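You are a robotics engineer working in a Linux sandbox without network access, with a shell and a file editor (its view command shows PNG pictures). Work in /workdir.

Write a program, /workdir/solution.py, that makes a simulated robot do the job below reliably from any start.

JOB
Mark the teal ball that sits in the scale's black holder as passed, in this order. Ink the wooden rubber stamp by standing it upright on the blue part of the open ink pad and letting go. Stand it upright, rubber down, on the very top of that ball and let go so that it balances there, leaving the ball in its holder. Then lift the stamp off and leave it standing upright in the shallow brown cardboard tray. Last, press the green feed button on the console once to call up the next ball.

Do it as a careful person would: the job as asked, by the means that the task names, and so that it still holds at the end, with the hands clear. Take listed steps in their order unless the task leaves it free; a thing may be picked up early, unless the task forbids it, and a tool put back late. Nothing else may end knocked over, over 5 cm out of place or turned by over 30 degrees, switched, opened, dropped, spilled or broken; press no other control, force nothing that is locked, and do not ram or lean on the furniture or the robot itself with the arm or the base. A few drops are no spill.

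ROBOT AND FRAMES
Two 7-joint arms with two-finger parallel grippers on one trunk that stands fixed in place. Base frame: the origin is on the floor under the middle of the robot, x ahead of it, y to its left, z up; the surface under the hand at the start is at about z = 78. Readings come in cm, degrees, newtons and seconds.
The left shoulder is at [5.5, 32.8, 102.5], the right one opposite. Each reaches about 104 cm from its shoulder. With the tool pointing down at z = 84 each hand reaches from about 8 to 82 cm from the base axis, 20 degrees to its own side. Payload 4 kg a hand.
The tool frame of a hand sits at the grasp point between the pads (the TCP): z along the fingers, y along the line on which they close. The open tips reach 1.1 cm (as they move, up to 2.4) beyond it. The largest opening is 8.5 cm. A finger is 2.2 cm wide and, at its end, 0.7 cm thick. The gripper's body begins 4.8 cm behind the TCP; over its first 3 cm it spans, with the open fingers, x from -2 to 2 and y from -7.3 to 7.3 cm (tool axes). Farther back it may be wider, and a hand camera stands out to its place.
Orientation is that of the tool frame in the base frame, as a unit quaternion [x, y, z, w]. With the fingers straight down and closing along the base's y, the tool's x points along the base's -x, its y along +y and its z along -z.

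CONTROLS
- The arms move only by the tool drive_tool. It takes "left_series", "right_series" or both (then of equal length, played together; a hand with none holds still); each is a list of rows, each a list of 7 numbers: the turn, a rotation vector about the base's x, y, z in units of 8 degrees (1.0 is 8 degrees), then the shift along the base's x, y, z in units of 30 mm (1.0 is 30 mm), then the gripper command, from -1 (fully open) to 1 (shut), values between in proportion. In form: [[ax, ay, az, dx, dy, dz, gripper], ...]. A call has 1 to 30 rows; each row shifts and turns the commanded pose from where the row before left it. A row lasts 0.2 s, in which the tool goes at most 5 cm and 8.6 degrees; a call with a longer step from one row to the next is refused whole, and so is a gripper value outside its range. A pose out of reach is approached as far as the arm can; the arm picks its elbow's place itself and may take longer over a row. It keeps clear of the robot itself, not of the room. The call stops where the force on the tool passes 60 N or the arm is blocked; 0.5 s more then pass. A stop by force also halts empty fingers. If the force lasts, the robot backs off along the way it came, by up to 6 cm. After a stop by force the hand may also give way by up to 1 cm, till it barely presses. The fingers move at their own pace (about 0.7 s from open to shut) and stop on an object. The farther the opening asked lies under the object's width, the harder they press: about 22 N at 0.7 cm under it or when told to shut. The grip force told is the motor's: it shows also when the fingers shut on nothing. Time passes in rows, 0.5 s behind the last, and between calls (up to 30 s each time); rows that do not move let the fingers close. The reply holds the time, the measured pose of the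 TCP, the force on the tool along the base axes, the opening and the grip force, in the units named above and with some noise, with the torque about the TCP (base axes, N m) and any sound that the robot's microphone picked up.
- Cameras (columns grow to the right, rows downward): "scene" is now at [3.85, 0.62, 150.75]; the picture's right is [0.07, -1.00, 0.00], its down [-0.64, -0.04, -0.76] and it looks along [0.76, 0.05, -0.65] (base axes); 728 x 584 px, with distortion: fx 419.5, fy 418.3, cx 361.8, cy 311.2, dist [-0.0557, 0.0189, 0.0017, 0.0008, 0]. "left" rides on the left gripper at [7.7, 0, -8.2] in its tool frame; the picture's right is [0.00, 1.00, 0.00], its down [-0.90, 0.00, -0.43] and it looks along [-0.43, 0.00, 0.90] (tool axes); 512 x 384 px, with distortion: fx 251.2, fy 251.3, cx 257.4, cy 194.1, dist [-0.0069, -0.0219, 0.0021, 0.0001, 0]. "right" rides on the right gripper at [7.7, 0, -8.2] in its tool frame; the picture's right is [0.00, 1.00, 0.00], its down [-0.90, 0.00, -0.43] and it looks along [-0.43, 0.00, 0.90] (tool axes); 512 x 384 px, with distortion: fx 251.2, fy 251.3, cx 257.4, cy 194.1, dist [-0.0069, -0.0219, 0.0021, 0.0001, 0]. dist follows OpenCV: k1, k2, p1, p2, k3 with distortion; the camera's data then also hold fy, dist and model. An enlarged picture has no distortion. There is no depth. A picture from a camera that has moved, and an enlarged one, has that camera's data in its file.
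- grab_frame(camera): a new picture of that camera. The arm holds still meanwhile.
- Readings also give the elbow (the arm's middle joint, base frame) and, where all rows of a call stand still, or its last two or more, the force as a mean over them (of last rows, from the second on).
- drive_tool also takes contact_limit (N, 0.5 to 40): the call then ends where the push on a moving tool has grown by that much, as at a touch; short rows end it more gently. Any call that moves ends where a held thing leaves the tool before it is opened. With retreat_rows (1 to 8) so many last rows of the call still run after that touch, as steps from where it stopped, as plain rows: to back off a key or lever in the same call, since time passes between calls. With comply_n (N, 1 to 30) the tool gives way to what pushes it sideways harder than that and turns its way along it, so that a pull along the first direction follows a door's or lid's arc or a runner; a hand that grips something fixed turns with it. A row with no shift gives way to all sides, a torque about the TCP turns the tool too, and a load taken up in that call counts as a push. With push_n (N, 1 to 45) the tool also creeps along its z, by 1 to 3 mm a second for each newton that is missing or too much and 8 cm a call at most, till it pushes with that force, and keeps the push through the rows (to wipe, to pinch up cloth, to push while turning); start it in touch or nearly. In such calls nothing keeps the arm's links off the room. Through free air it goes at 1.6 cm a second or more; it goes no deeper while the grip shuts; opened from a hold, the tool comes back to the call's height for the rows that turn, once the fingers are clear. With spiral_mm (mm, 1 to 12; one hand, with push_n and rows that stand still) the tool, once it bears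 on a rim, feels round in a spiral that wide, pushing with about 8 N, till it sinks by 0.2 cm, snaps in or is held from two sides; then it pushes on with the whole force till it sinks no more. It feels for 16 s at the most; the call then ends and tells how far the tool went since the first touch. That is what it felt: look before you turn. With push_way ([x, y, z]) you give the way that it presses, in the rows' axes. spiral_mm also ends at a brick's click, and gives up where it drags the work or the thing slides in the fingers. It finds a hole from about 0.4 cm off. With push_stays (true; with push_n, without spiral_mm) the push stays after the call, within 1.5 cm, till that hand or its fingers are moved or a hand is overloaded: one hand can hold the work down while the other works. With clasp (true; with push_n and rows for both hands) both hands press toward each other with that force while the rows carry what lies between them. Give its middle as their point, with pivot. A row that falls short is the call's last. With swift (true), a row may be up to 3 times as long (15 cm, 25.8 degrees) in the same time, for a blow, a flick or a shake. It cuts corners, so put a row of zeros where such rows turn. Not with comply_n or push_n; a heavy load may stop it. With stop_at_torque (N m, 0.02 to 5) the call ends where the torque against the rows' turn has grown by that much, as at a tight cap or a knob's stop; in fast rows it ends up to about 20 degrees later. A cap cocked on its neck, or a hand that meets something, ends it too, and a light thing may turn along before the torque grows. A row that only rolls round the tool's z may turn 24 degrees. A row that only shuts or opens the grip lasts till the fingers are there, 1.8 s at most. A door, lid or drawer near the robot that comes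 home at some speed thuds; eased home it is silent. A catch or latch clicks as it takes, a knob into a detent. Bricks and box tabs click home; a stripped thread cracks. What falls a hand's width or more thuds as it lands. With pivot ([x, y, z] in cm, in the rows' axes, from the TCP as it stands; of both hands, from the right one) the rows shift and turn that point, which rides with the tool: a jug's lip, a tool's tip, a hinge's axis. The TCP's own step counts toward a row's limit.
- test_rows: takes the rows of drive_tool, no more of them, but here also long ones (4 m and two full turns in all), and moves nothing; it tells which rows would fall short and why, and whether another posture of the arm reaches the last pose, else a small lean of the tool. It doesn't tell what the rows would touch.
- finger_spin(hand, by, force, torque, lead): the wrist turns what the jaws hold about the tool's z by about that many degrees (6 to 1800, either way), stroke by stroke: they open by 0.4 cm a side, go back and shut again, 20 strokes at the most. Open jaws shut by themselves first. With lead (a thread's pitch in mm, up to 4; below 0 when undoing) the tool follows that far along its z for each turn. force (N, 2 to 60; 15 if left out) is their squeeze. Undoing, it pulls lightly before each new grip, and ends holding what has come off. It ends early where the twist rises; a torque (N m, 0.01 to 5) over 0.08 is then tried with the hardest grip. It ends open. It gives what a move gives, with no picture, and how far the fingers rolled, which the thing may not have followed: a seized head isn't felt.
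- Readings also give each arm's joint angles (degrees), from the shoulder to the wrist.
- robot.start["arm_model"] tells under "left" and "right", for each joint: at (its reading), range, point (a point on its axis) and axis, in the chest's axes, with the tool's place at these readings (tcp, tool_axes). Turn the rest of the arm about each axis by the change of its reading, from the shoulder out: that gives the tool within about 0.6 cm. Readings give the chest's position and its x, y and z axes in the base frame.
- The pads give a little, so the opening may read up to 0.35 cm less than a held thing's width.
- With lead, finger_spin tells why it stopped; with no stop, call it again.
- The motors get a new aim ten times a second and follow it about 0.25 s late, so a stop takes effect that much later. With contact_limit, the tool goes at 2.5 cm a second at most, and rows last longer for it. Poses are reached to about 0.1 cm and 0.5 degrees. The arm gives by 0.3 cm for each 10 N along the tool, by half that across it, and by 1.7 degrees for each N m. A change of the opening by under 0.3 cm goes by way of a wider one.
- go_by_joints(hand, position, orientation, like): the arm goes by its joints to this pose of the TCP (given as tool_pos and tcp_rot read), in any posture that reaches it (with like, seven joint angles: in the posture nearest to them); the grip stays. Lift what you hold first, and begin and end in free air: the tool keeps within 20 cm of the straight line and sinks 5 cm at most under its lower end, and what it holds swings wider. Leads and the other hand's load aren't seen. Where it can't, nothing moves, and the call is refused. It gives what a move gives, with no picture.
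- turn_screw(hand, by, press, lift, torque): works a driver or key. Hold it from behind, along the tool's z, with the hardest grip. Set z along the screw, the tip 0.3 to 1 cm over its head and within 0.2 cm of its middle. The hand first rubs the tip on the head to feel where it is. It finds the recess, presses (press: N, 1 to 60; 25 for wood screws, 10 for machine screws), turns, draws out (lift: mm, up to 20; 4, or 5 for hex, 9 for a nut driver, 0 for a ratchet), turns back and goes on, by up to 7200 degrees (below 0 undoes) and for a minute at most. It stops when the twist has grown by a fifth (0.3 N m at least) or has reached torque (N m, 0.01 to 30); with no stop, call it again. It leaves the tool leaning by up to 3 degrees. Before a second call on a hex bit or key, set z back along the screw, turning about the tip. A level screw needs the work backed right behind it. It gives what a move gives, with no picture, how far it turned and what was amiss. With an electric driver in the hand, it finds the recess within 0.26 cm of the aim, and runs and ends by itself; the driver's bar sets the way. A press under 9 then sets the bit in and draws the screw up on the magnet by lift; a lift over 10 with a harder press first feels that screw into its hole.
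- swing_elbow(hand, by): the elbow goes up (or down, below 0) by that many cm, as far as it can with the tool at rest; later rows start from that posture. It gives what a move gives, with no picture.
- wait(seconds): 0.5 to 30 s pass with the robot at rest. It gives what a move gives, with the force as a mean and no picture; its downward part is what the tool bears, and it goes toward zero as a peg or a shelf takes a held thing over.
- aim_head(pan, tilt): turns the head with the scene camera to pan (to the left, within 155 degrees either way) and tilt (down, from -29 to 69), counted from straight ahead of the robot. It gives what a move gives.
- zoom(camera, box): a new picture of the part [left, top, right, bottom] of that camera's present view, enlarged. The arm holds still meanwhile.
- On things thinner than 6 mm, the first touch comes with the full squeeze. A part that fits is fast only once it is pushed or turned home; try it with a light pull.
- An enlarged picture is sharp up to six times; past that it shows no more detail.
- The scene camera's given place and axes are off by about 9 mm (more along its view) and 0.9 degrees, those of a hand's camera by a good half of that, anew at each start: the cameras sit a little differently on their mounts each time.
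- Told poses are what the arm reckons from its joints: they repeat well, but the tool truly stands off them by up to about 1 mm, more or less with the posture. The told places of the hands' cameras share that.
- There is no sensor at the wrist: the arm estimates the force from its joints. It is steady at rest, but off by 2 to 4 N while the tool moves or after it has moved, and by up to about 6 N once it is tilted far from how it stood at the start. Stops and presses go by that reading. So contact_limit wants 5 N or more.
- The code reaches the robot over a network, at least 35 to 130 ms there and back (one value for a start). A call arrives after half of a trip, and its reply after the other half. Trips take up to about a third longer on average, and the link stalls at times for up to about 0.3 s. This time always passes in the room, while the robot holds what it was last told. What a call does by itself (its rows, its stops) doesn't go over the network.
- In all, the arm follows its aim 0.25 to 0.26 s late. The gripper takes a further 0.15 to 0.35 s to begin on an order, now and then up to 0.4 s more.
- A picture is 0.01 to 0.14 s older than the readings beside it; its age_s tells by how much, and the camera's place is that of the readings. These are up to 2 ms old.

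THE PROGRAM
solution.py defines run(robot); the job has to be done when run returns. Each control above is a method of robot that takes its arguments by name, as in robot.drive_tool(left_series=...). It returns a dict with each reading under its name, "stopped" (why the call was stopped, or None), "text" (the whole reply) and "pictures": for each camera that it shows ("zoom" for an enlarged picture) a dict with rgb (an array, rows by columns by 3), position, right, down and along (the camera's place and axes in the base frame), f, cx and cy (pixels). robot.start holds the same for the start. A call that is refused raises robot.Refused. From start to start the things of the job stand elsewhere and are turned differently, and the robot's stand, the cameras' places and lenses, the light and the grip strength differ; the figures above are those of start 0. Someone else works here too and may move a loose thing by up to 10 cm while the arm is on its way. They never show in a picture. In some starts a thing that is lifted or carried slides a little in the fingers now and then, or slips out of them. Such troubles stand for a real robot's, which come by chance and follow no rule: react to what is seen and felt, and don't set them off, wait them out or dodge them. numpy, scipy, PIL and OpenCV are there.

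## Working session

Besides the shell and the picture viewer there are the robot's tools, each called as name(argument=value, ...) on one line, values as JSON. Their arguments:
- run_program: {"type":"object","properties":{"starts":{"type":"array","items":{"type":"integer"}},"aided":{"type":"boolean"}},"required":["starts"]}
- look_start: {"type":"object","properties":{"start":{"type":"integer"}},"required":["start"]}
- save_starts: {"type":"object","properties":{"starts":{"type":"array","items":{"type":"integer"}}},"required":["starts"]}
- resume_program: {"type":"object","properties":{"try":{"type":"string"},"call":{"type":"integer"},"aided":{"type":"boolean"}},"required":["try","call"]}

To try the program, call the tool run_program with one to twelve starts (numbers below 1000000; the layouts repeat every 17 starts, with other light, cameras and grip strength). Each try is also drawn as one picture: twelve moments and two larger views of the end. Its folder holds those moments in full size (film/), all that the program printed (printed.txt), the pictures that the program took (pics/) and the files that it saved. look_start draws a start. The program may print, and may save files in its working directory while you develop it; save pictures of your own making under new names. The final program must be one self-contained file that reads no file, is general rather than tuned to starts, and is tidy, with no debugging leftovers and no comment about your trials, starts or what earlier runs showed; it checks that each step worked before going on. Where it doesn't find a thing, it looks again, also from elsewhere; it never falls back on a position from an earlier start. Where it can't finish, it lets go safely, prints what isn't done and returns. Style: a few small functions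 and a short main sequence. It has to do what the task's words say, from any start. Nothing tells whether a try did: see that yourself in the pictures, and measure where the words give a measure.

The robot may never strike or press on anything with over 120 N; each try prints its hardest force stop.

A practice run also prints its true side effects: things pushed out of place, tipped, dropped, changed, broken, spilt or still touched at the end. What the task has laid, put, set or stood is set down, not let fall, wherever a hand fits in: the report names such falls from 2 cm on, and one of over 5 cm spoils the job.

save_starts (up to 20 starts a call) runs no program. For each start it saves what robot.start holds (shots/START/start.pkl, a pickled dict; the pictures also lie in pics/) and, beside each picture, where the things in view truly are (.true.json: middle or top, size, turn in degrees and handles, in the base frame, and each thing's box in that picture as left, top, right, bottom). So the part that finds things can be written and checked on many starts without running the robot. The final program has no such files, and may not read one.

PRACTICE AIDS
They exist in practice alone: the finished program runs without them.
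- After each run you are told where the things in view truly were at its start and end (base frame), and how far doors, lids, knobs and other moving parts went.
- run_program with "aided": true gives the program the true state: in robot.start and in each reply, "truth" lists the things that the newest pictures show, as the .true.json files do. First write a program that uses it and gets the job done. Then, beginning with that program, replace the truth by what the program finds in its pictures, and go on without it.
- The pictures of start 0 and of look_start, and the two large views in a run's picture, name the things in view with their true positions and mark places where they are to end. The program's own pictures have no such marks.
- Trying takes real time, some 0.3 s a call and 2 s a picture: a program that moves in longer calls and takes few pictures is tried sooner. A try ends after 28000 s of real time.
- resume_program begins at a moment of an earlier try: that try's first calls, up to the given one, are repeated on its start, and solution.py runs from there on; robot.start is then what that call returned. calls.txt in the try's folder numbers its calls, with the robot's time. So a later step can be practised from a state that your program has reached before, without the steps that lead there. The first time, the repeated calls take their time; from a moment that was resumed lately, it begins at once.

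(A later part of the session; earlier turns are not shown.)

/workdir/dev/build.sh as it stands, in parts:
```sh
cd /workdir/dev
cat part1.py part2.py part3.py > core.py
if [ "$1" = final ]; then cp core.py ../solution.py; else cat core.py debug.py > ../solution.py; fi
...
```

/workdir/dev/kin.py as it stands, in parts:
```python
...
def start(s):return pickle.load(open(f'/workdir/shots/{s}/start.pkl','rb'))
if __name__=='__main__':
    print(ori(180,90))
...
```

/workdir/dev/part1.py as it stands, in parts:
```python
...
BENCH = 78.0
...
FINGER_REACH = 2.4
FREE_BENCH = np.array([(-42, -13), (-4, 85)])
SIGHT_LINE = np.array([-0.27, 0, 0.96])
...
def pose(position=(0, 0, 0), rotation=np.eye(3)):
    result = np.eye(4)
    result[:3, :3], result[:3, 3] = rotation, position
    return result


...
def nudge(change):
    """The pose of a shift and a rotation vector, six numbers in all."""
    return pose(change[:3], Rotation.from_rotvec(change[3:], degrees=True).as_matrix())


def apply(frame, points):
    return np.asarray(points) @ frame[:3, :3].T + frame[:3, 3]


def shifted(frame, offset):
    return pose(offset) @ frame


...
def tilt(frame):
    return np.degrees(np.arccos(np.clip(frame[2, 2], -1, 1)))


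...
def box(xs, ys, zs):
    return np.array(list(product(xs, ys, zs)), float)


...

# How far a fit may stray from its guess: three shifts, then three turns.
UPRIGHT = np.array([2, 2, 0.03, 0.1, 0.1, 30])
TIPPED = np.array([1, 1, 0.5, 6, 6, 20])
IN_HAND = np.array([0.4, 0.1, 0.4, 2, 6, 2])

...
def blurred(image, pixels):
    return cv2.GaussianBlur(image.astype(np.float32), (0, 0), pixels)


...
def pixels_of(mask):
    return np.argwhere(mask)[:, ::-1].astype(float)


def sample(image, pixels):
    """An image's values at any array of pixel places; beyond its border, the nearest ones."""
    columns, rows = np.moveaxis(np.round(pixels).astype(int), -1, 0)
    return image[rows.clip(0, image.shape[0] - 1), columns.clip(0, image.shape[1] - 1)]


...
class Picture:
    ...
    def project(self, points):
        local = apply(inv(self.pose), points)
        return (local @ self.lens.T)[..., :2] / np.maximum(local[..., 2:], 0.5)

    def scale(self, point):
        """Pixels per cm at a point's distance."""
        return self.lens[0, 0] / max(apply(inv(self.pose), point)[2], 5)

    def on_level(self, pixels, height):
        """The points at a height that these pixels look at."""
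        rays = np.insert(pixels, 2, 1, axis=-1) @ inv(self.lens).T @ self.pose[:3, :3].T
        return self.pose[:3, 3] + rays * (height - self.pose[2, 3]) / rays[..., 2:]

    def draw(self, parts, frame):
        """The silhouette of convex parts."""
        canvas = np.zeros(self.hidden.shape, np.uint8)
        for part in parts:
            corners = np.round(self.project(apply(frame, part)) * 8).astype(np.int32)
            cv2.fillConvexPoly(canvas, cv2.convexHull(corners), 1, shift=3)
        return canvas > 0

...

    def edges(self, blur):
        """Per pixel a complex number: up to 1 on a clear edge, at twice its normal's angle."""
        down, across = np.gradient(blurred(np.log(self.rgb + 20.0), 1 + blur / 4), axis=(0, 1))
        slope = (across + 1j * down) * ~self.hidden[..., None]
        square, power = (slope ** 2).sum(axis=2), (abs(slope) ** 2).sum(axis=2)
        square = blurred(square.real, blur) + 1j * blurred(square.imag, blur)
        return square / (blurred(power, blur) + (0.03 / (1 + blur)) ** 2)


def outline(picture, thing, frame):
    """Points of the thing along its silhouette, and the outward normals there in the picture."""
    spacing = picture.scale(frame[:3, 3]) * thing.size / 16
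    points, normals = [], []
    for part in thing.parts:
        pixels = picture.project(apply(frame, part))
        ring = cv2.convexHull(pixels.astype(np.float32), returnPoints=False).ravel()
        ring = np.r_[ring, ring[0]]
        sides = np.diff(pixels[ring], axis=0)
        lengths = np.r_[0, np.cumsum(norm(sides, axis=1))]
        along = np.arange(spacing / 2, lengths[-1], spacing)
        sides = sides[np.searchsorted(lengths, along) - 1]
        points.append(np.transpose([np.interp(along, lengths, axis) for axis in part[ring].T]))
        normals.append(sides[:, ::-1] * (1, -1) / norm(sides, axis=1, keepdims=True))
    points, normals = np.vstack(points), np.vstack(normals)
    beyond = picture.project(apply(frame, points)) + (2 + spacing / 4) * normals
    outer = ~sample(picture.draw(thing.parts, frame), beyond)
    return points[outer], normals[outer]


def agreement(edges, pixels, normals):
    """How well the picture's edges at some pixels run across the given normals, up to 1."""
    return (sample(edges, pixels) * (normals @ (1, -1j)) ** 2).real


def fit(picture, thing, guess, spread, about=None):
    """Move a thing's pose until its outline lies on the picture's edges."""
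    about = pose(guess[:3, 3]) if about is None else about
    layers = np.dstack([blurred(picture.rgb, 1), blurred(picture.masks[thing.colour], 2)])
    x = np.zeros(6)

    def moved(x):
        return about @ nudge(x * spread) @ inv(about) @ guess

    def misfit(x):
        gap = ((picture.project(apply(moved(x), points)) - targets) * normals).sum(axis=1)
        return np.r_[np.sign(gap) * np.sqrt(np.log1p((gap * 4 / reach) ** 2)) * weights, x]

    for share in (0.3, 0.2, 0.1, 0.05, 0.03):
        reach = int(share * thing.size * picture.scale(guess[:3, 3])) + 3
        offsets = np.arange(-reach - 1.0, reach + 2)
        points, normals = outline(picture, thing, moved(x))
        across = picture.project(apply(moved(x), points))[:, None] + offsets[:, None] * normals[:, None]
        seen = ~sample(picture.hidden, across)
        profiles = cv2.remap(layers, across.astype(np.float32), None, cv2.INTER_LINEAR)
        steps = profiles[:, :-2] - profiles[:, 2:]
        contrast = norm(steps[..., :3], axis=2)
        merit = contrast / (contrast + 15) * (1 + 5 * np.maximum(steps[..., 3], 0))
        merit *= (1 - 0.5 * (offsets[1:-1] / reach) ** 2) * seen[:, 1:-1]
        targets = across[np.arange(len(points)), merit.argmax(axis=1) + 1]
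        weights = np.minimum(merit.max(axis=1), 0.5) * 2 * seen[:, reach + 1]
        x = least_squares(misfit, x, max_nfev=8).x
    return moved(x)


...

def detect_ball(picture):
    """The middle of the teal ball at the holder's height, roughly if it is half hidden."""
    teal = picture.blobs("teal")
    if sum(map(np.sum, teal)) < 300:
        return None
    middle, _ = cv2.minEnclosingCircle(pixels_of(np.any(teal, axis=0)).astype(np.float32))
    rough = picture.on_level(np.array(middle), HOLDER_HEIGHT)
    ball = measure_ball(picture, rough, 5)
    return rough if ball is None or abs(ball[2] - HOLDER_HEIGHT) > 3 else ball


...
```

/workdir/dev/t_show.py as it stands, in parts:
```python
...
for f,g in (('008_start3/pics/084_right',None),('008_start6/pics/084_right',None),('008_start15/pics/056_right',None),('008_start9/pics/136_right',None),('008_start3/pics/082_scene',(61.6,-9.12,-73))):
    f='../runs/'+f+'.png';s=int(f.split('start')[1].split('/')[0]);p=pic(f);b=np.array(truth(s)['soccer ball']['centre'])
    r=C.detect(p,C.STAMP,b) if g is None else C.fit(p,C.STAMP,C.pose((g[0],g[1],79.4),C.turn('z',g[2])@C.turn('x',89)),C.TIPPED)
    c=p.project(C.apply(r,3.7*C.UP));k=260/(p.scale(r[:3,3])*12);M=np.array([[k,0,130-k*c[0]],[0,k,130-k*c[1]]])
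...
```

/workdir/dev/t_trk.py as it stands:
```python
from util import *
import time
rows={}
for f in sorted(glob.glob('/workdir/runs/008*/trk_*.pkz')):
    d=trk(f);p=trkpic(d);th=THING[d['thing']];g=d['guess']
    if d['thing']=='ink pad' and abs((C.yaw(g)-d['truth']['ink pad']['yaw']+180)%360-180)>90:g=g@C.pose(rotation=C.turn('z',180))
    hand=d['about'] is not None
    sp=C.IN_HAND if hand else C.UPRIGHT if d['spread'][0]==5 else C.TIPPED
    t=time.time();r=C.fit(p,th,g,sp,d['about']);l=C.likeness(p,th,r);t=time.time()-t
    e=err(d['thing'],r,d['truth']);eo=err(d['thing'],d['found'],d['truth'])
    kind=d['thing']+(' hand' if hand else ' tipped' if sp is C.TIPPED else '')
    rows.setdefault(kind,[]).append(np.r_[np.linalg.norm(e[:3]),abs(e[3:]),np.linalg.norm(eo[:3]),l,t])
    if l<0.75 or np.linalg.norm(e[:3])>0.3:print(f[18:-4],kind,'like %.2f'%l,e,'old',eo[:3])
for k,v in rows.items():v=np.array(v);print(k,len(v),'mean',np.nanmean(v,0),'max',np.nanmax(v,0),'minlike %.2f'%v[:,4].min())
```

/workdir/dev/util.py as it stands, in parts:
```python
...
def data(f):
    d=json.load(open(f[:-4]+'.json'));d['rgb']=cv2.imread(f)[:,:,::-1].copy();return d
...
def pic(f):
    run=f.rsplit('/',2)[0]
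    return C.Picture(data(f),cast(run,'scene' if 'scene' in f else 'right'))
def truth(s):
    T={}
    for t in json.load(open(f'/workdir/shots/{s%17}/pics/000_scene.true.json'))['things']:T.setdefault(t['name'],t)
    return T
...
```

View /workdir/dev/a.png

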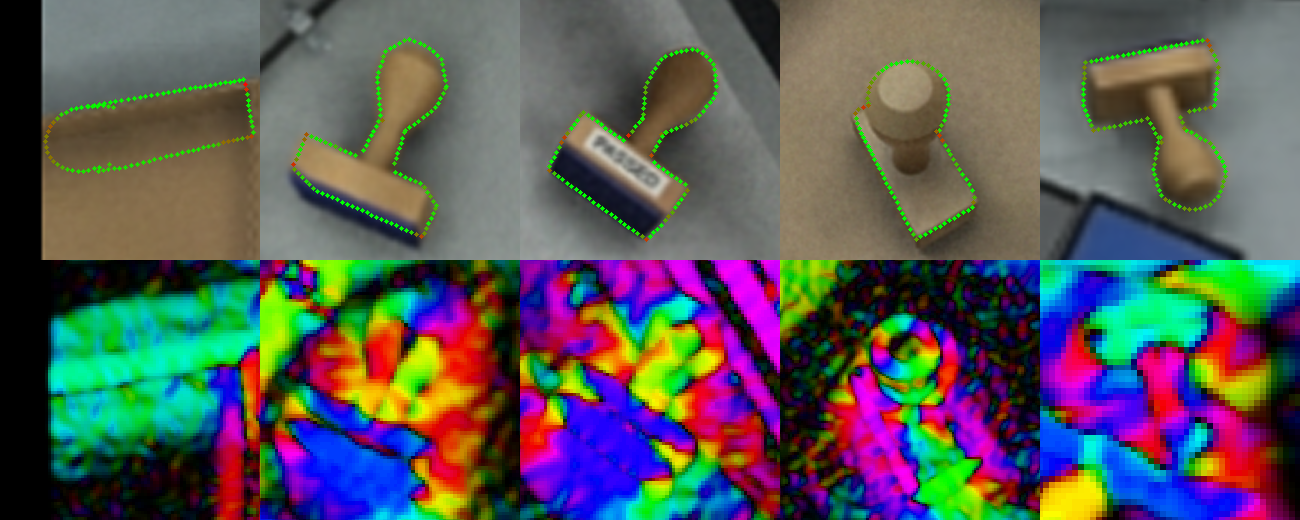

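```bash
cd /workdir/dev && python3 - <<'E'
s=open('part1.py').read()
a=s.index('    def edges(self, blur):');b=s.index('def outline(')
s=s[:a]+'''    def edges(self, blur):
        """Per pixel a complex number: up to 1 near a sharp edge, at twice its normal's angle."""
        def slope(width):
            down, across = np.gradient(blurred(np.log(self.rgb + 20.0), width), axis=(0, 1))
            return across + 1j * down

        fine, coarse = slope(0.7 + blur / 4), slope(3 + blur)
        sharp = np.maximum((fine * (fine - coarse).conj()).real.sum(axis=2), 0) * ~self.hidden
        field = (fine ** 2).sum(axis=2) / ((abs(fine) ** 2).sum(axis=2) + 1e-9)
        field *= sharp / (sharp + (FLOOR / (1 + blur / 3)) ** 2)
        field = (blurred(field.real, blur) + 1j * blurred(field.imag, blur)) * (1 + blur / 2)
        return field / np.maximum(abs(field), 1)


'''+s[b:]
s=s.replace("(1 + 5 * np.maximum","(1 + CUE * np.maximum").replace("# How far a fit may stray","FLOOR, CUE = 0.02, 2\n# How far a fit may stray")
open('part1.py','w').write(s)
E
cat part1.py part2.py > core.py; sed -i 's/    r=C.detect(p,C.STAMP,b) if g is None/    r=C.pose((59.2,23,80.2),C.turn("z",-60)@C.turn("y",104)) if "084" in f and s==3 else C.detect(p,C.STAMP,b) if g is None/' t_show.py; python3 t_show.py; python3 t_trk.py | tail -5; python3 t_cap.py
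```

```text
0.042731102211928634 0.0 7.1767870308437285
0.8090643235290488 0.7005545201380939 6.18484623334556
0.8109774949872333 0.7227901767690054 6.5798252412551905
0.747481877567788 0.747481877567788 9.650342929188815
0.7427918043607911 0.6099747267598549 3.7022486204908174
stamp 36 mean [0.1  0.31 0.12 0.11 0.92 0.05] max [0.25 0.86 0.62 0.26 0.96 0.05] minlike 0.88
stamp hand 27 mean [0.12 0.94 0.45 0.25 0.9  0.05] max [0.27 7.14 1.4  0.8  0.97 0.06] minlike 0.82
ink pad 11 mean [0.09 0.47 0.   0.08 0.92 0.05] max [0.18 2.01 0.   0.19 0.96 0.06] minlike 0.83
stamp tipped 14 mean [3.14 5.49 0.68 0.13 0.83 0.05] max [42.03 72.2   4.06  0.27  0.95  0.06] minlike 0.16
tray 2 mean [0.08 0.89 0.   0.13 0.96 0.04] max [0.11 1.28 0.   0.19 0.98 0.04] minlike 0.95
free x.7 49 mean [0.01 1.   0.   0.91] max [0.02 1.   0.   0.96]
free y1.2 49 mean [0.19 0.73 0.   0.76] max [1.64 1.   0.   0.96]
free yaw15 49 mean [0.1  0.9  0.   0.86] max [3.32 1.   0.   0.96]
conv 27 mean [0.13 0.52 0.   0.  ] max [0.32 1.52 0.   0.  ]
hand z+.7 27 mean [0.16 0.96 0.   0.89] max [1.75 1.   0.   0.97]
hand z+1.5 27 mean [0.56 0.81 0.26 0.77] max [1.89 1.   1.   0.94]
hand x.7 27 mean [0.09 1.   0.   0.88] max [0.3  1.   0.   0.96]
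hand sw10 27 mean [0.17 1.   0.15 0.89] max [1.14 1.   1.   0.94]
hand sw-20 27 mean [1.39 0.56 0.44 0.65] max [2.64 1.   1.   0.98]
```

View /workdir/dev/a.png

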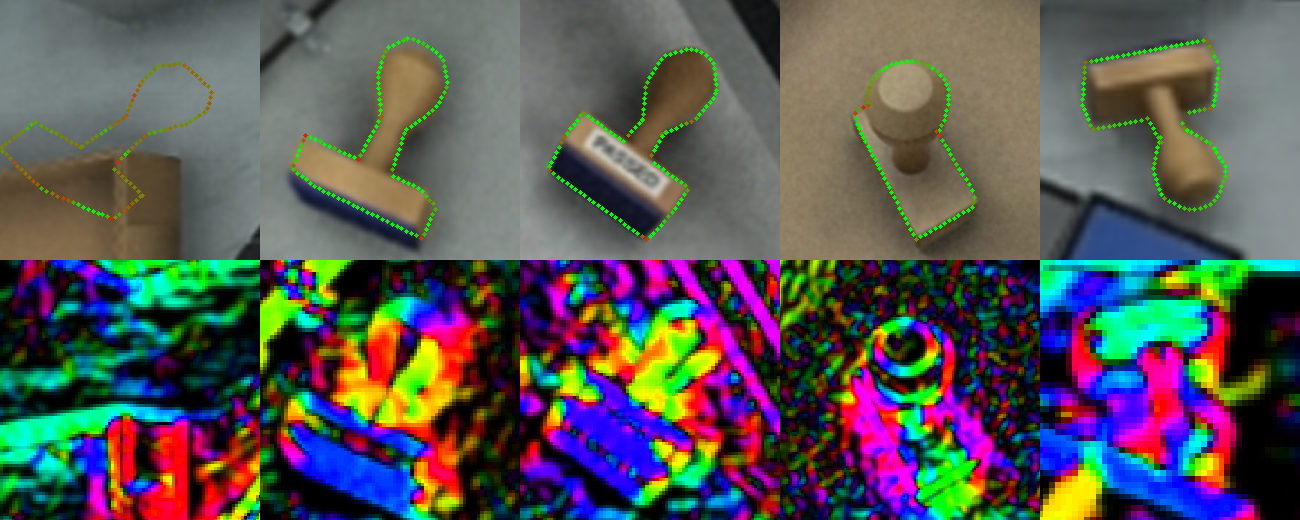

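```bash
cd /workdir/dev && python3 - <<'E'
s=open('part1.py').read()
a=s.index('def fit(');b=s.index('def detect_ball(')
s=s[:a]+'''def middle_of(thing, frame):
    return apply(frame, thing.parts[0].mean(axis=0))


def fit(picture, thing, guess, spread, axes):
    """Move a thing's pose, along and about the axes, until its outline lies on edges."""
    about, x = pose(middle_of(thing, guess), axes), np.zeros(6)
    layers = np.dstack([blurred(picture.rgb, 1), blurred(picture.masks[thing.colour], 2)])

    def moved(x):
        return about @ nudge(x * spread) @ inv(about) @ guess

    def misfit(x):
        gaps = ((picture.project(apply(moved(x), points)) - targets) * normals).sum(axis=1)
        return np.r_[np.sign(gaps) * np.sqrt(np.log1p((gaps * 4 / reach) ** 2)) * weights, x]

    for share in (0.2, 0.1, 0.05, 0.03):
        reach = int(share * thing.size * picture.scale(guess[:3, 3])) + 2
        offsets = np.arange(-reach - 1.0, reach + 2)[:, None]
        points, normals = outline(picture, thing, moved(x))
        across = picture.project(apply(moved(x), points))[:, None] + offsets * normals[:, None]
        seen = ~sample(picture.hidden, across)
        profiles = cv2.remap(layers, across.astype(np.float32), None, cv2.INTER_LINEAR)
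        steps = profiles[:, :-2] - profiles[:, 2:]
        contrast = norm(steps[..., :3], axis=2)
        merit = contrast / (contrast + 15) * (1 + CUE * np.maximum(steps[..., 3], 0))
        merit *= (1 - 0.5 * (offsets[1:-1, 0] / reach) ** 2) * seen[:, 1:-1]
        targets = across[np.arange(len(points)), merit.argmax(axis=1) + 1]
        weights = np.minimum(2 * merit.max(axis=1), 1) * seen[:, reach + 1]
        x = least_squares(misfit, x, max_nfev=8).x
    return moved(x)


def likeness(picture, thing, frame, edges, least_seen):
    """How much the picture looks like the thing at a pose, up to 1."""
    points, normals = outline(picture, thing, frame)
    pixels = picture.project(apply(frame, points))
    seen = ~sample(picture.hidden, pixels)
    body = picture.masks[thing.colour][picture.draw(thing.parts[:1], frame) & ~picture.hidden]
    outlined = agreement(edges, pixels, normals)[seen].sum() / max(seen.sum(), least_seen * len(seen))
    return outlined * min(1, body.sum() / (0.7 * body.size + 1))


def seek(picture, thing, guesses, shifts, spread=None, axes=np.eye(3), least_seen=0.2):
    """The pose, near one of the shifted guesses, at which the picture shows the thing; or None."""
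    blur = picture.scale(guesses[len(guesses) // 2][:3, 3]) * thing.size / 20
    edges, tries = picture.edges(blur), []
    for guess in guesses:
        points, normals = outline(picture, thing, guess)
        pixels = picture.project(apply(guess, points) + shifts[:, None])
        coloured = sample(picture.masks[thing.colour] | picture.hidden,
                          picture.project(middle_of(thing, guess) + shifts))
        scores = agreement(edges, pixels, normals).mean(axis=1) * (0.5 + 0.5 * coloured)
        scores -= 0.01 * norm(shifts, axis=1) / norm(shifts).max()
        tries.append((scores.max(), shifted(guess, shifts[scores.argmax()])))
    tries.sort(key=lambda scored: -scored[0])
    fits = [fit(picture, thing, guess, (TIPPED if tilt(guess) > 1 else UPRIGHT) if spread is None else spread, axes) for _, guess in tries[:6]]
    edges = picture.edges(0.5 + blur / 3)
    scores = [likeness(picture, thing, found, edges, least_seen) for found in fits]
    seek.last = fits[np.argmax(scores)], max(scores)
    return fits[np.argmax(scores)] if max(scores) > 0.65 else None


def grid(reach, axes=np.eye(3)):
    """Shifts along the first two of some axes."""
    return box(*[np.linspace(-reach, reach, 17)] * 2, (0,)) @ axes.T


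def track(picture, thing, guess, spread=None):
    """The thing's pose if it shows close to the guess, else None."""
    return seek(picture, thing, [guess], grid(thing.size / 2), spread)


def detect(picture, thing, ball):
    """The pose of a thing that rests anywhere on the free part of the bench, or None."""
    spots = picture.on_level(pixels_of(picture.masks[thing.colour] & ~picture.hidden), BENCH + 1.5)
    spots = spots[(abs(spots - ball - FREE_BENCH.mean(axis=0)) < np.ptp(FREE_BENCH, axis=0) / 2).all(axis=1)]
    width = 1.5 * thing.size
    cells, counts = np.unique((spots / width).round() * width, axis=0, return_counts=True)
    guesses = [shifted(rest, (cell - middle_of(thing, rest)) * (1, 1, 0))
               for cell, rest in product(cells[counts > 10], thing.rests)]
    return seek(picture, thing, guesses, grid(width / 2), least_seen=0.7) if guesses else None


'''+s[b:]
s=s.replace("FREE_BENCH = np.array([(-42, -13), (-4, 85)])","FREE_BENCH = np.array([(-42, -13, -100), (-4, 85, 0)])")
s=s.replace("IN_HAND = np.array([0.4, 0.1, 0.4, 2, 6, 2])","IN_HAND = np.array([0.8, 0.1, 0.8, 2, 10, 2])")
open('part1.py','w').write(s)
E
cat part1.py part2.py > core.py; cat > t_fp.py <<'E'
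from util import *
from multiprocessing import Pool
def job(f):
    s=int(f.split('start')[1].split('/')[0]);p=pic(f);b=np.array(truth(s)['soccer ball']['centre'])
    if 'right' in f:
        m=data(f.rsplit('/',1)[0]+'/000_right.png');p.hidden[215:,:]|=np.array([[1]*190+[0]*130+[1]*192],bool)
    C.seek.last=None;C.detect(p,C.STAMP,b)
    if C.seek.last is None:return None
    r,l=C.seek.last
    c=p.project(C.apply(r,3.7*C.UP));k=110/(p.scale(r[:3,3])*13);M=np.array([[k,0,55-k*c[0]],[0,k,55-k*c[1]]])
    im=cv2.warpAffine(p.rgb[:,:,::-1],M,(110,110),flags=cv2.INTER_CUBIC)
    pts,n=C.outline(p,C.STAMP,r)
    for q in p.project(C.apply(r,pts))[::2]:cv2.circle(im,tuple((M@np.r_[q,1]).round().astype(int)),0,(0,255,0),-1)
    cv2.putText(im,'%.2f %d %s'%(l,s,f[-13:-8]),(1,10),0,.36,(0,0,255));return l,im
if __name__=='__main__':
    F=[f for r in sys.argv[1:] for f in sorted(glob.glob(r+'/pics/*_right.png')+glob.glob(r+'/pics/*_scene.png'))[:int(26)]]
    R=sorted([r for r in Pool(2).map(job,F) if r],key=lambda r:-r[0])[:72];L=[r[1] for r in R]
    while len(L)%12:L.append(L[0]*0)
    cv2.imwrite('a.png',np.vstack([np.hstack(L[i:i+12]) for i in range(0,len(L),12)]));print(len(F))
E
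time OMP_NUM_THREADS=1 OPENBLAS_NUM_THREADS=1 python3 t_fp.py ../runs/008_start{1,3,6,9,15} ../runs/007_start0
```

```text
127
real	1m42.622s
user	3m17.542s
sys	0m1.133s
```

View /workdir/dev/a.png

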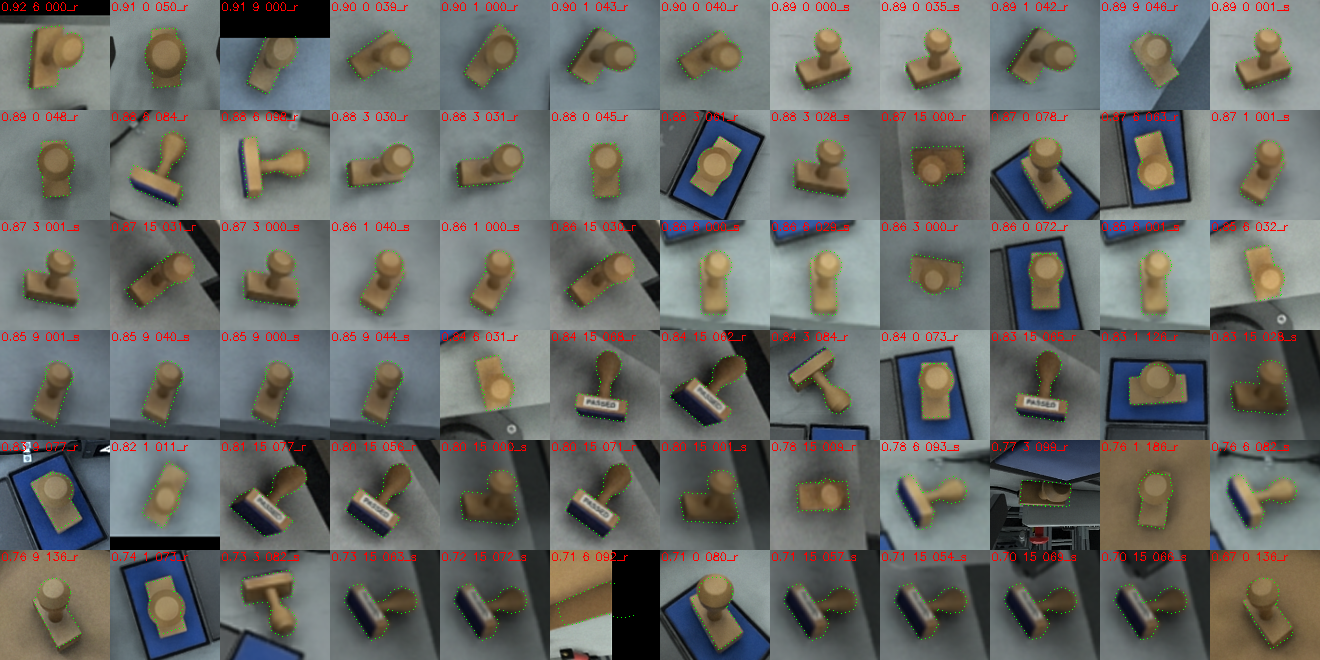

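```bash
cd /workdir/dev && sed -i 's/least_seen=0.7/least_seen=1/' part1.py && cat part1.py part2.py > core.py; sed -i 's/key=lambda r:-r\[0\])\[:72\]/key=lambda r:-r[0]);R=[r for r in R if r[0]<0.72][:36]/' t_fp.py; OMP_NUM_THREADS=1 OPENBLAS_NUM_THREADS=1 python3 t_fp.py ../runs/008_start{1,3,6,9,15} ../runs/007_start0
```

```text
127
```

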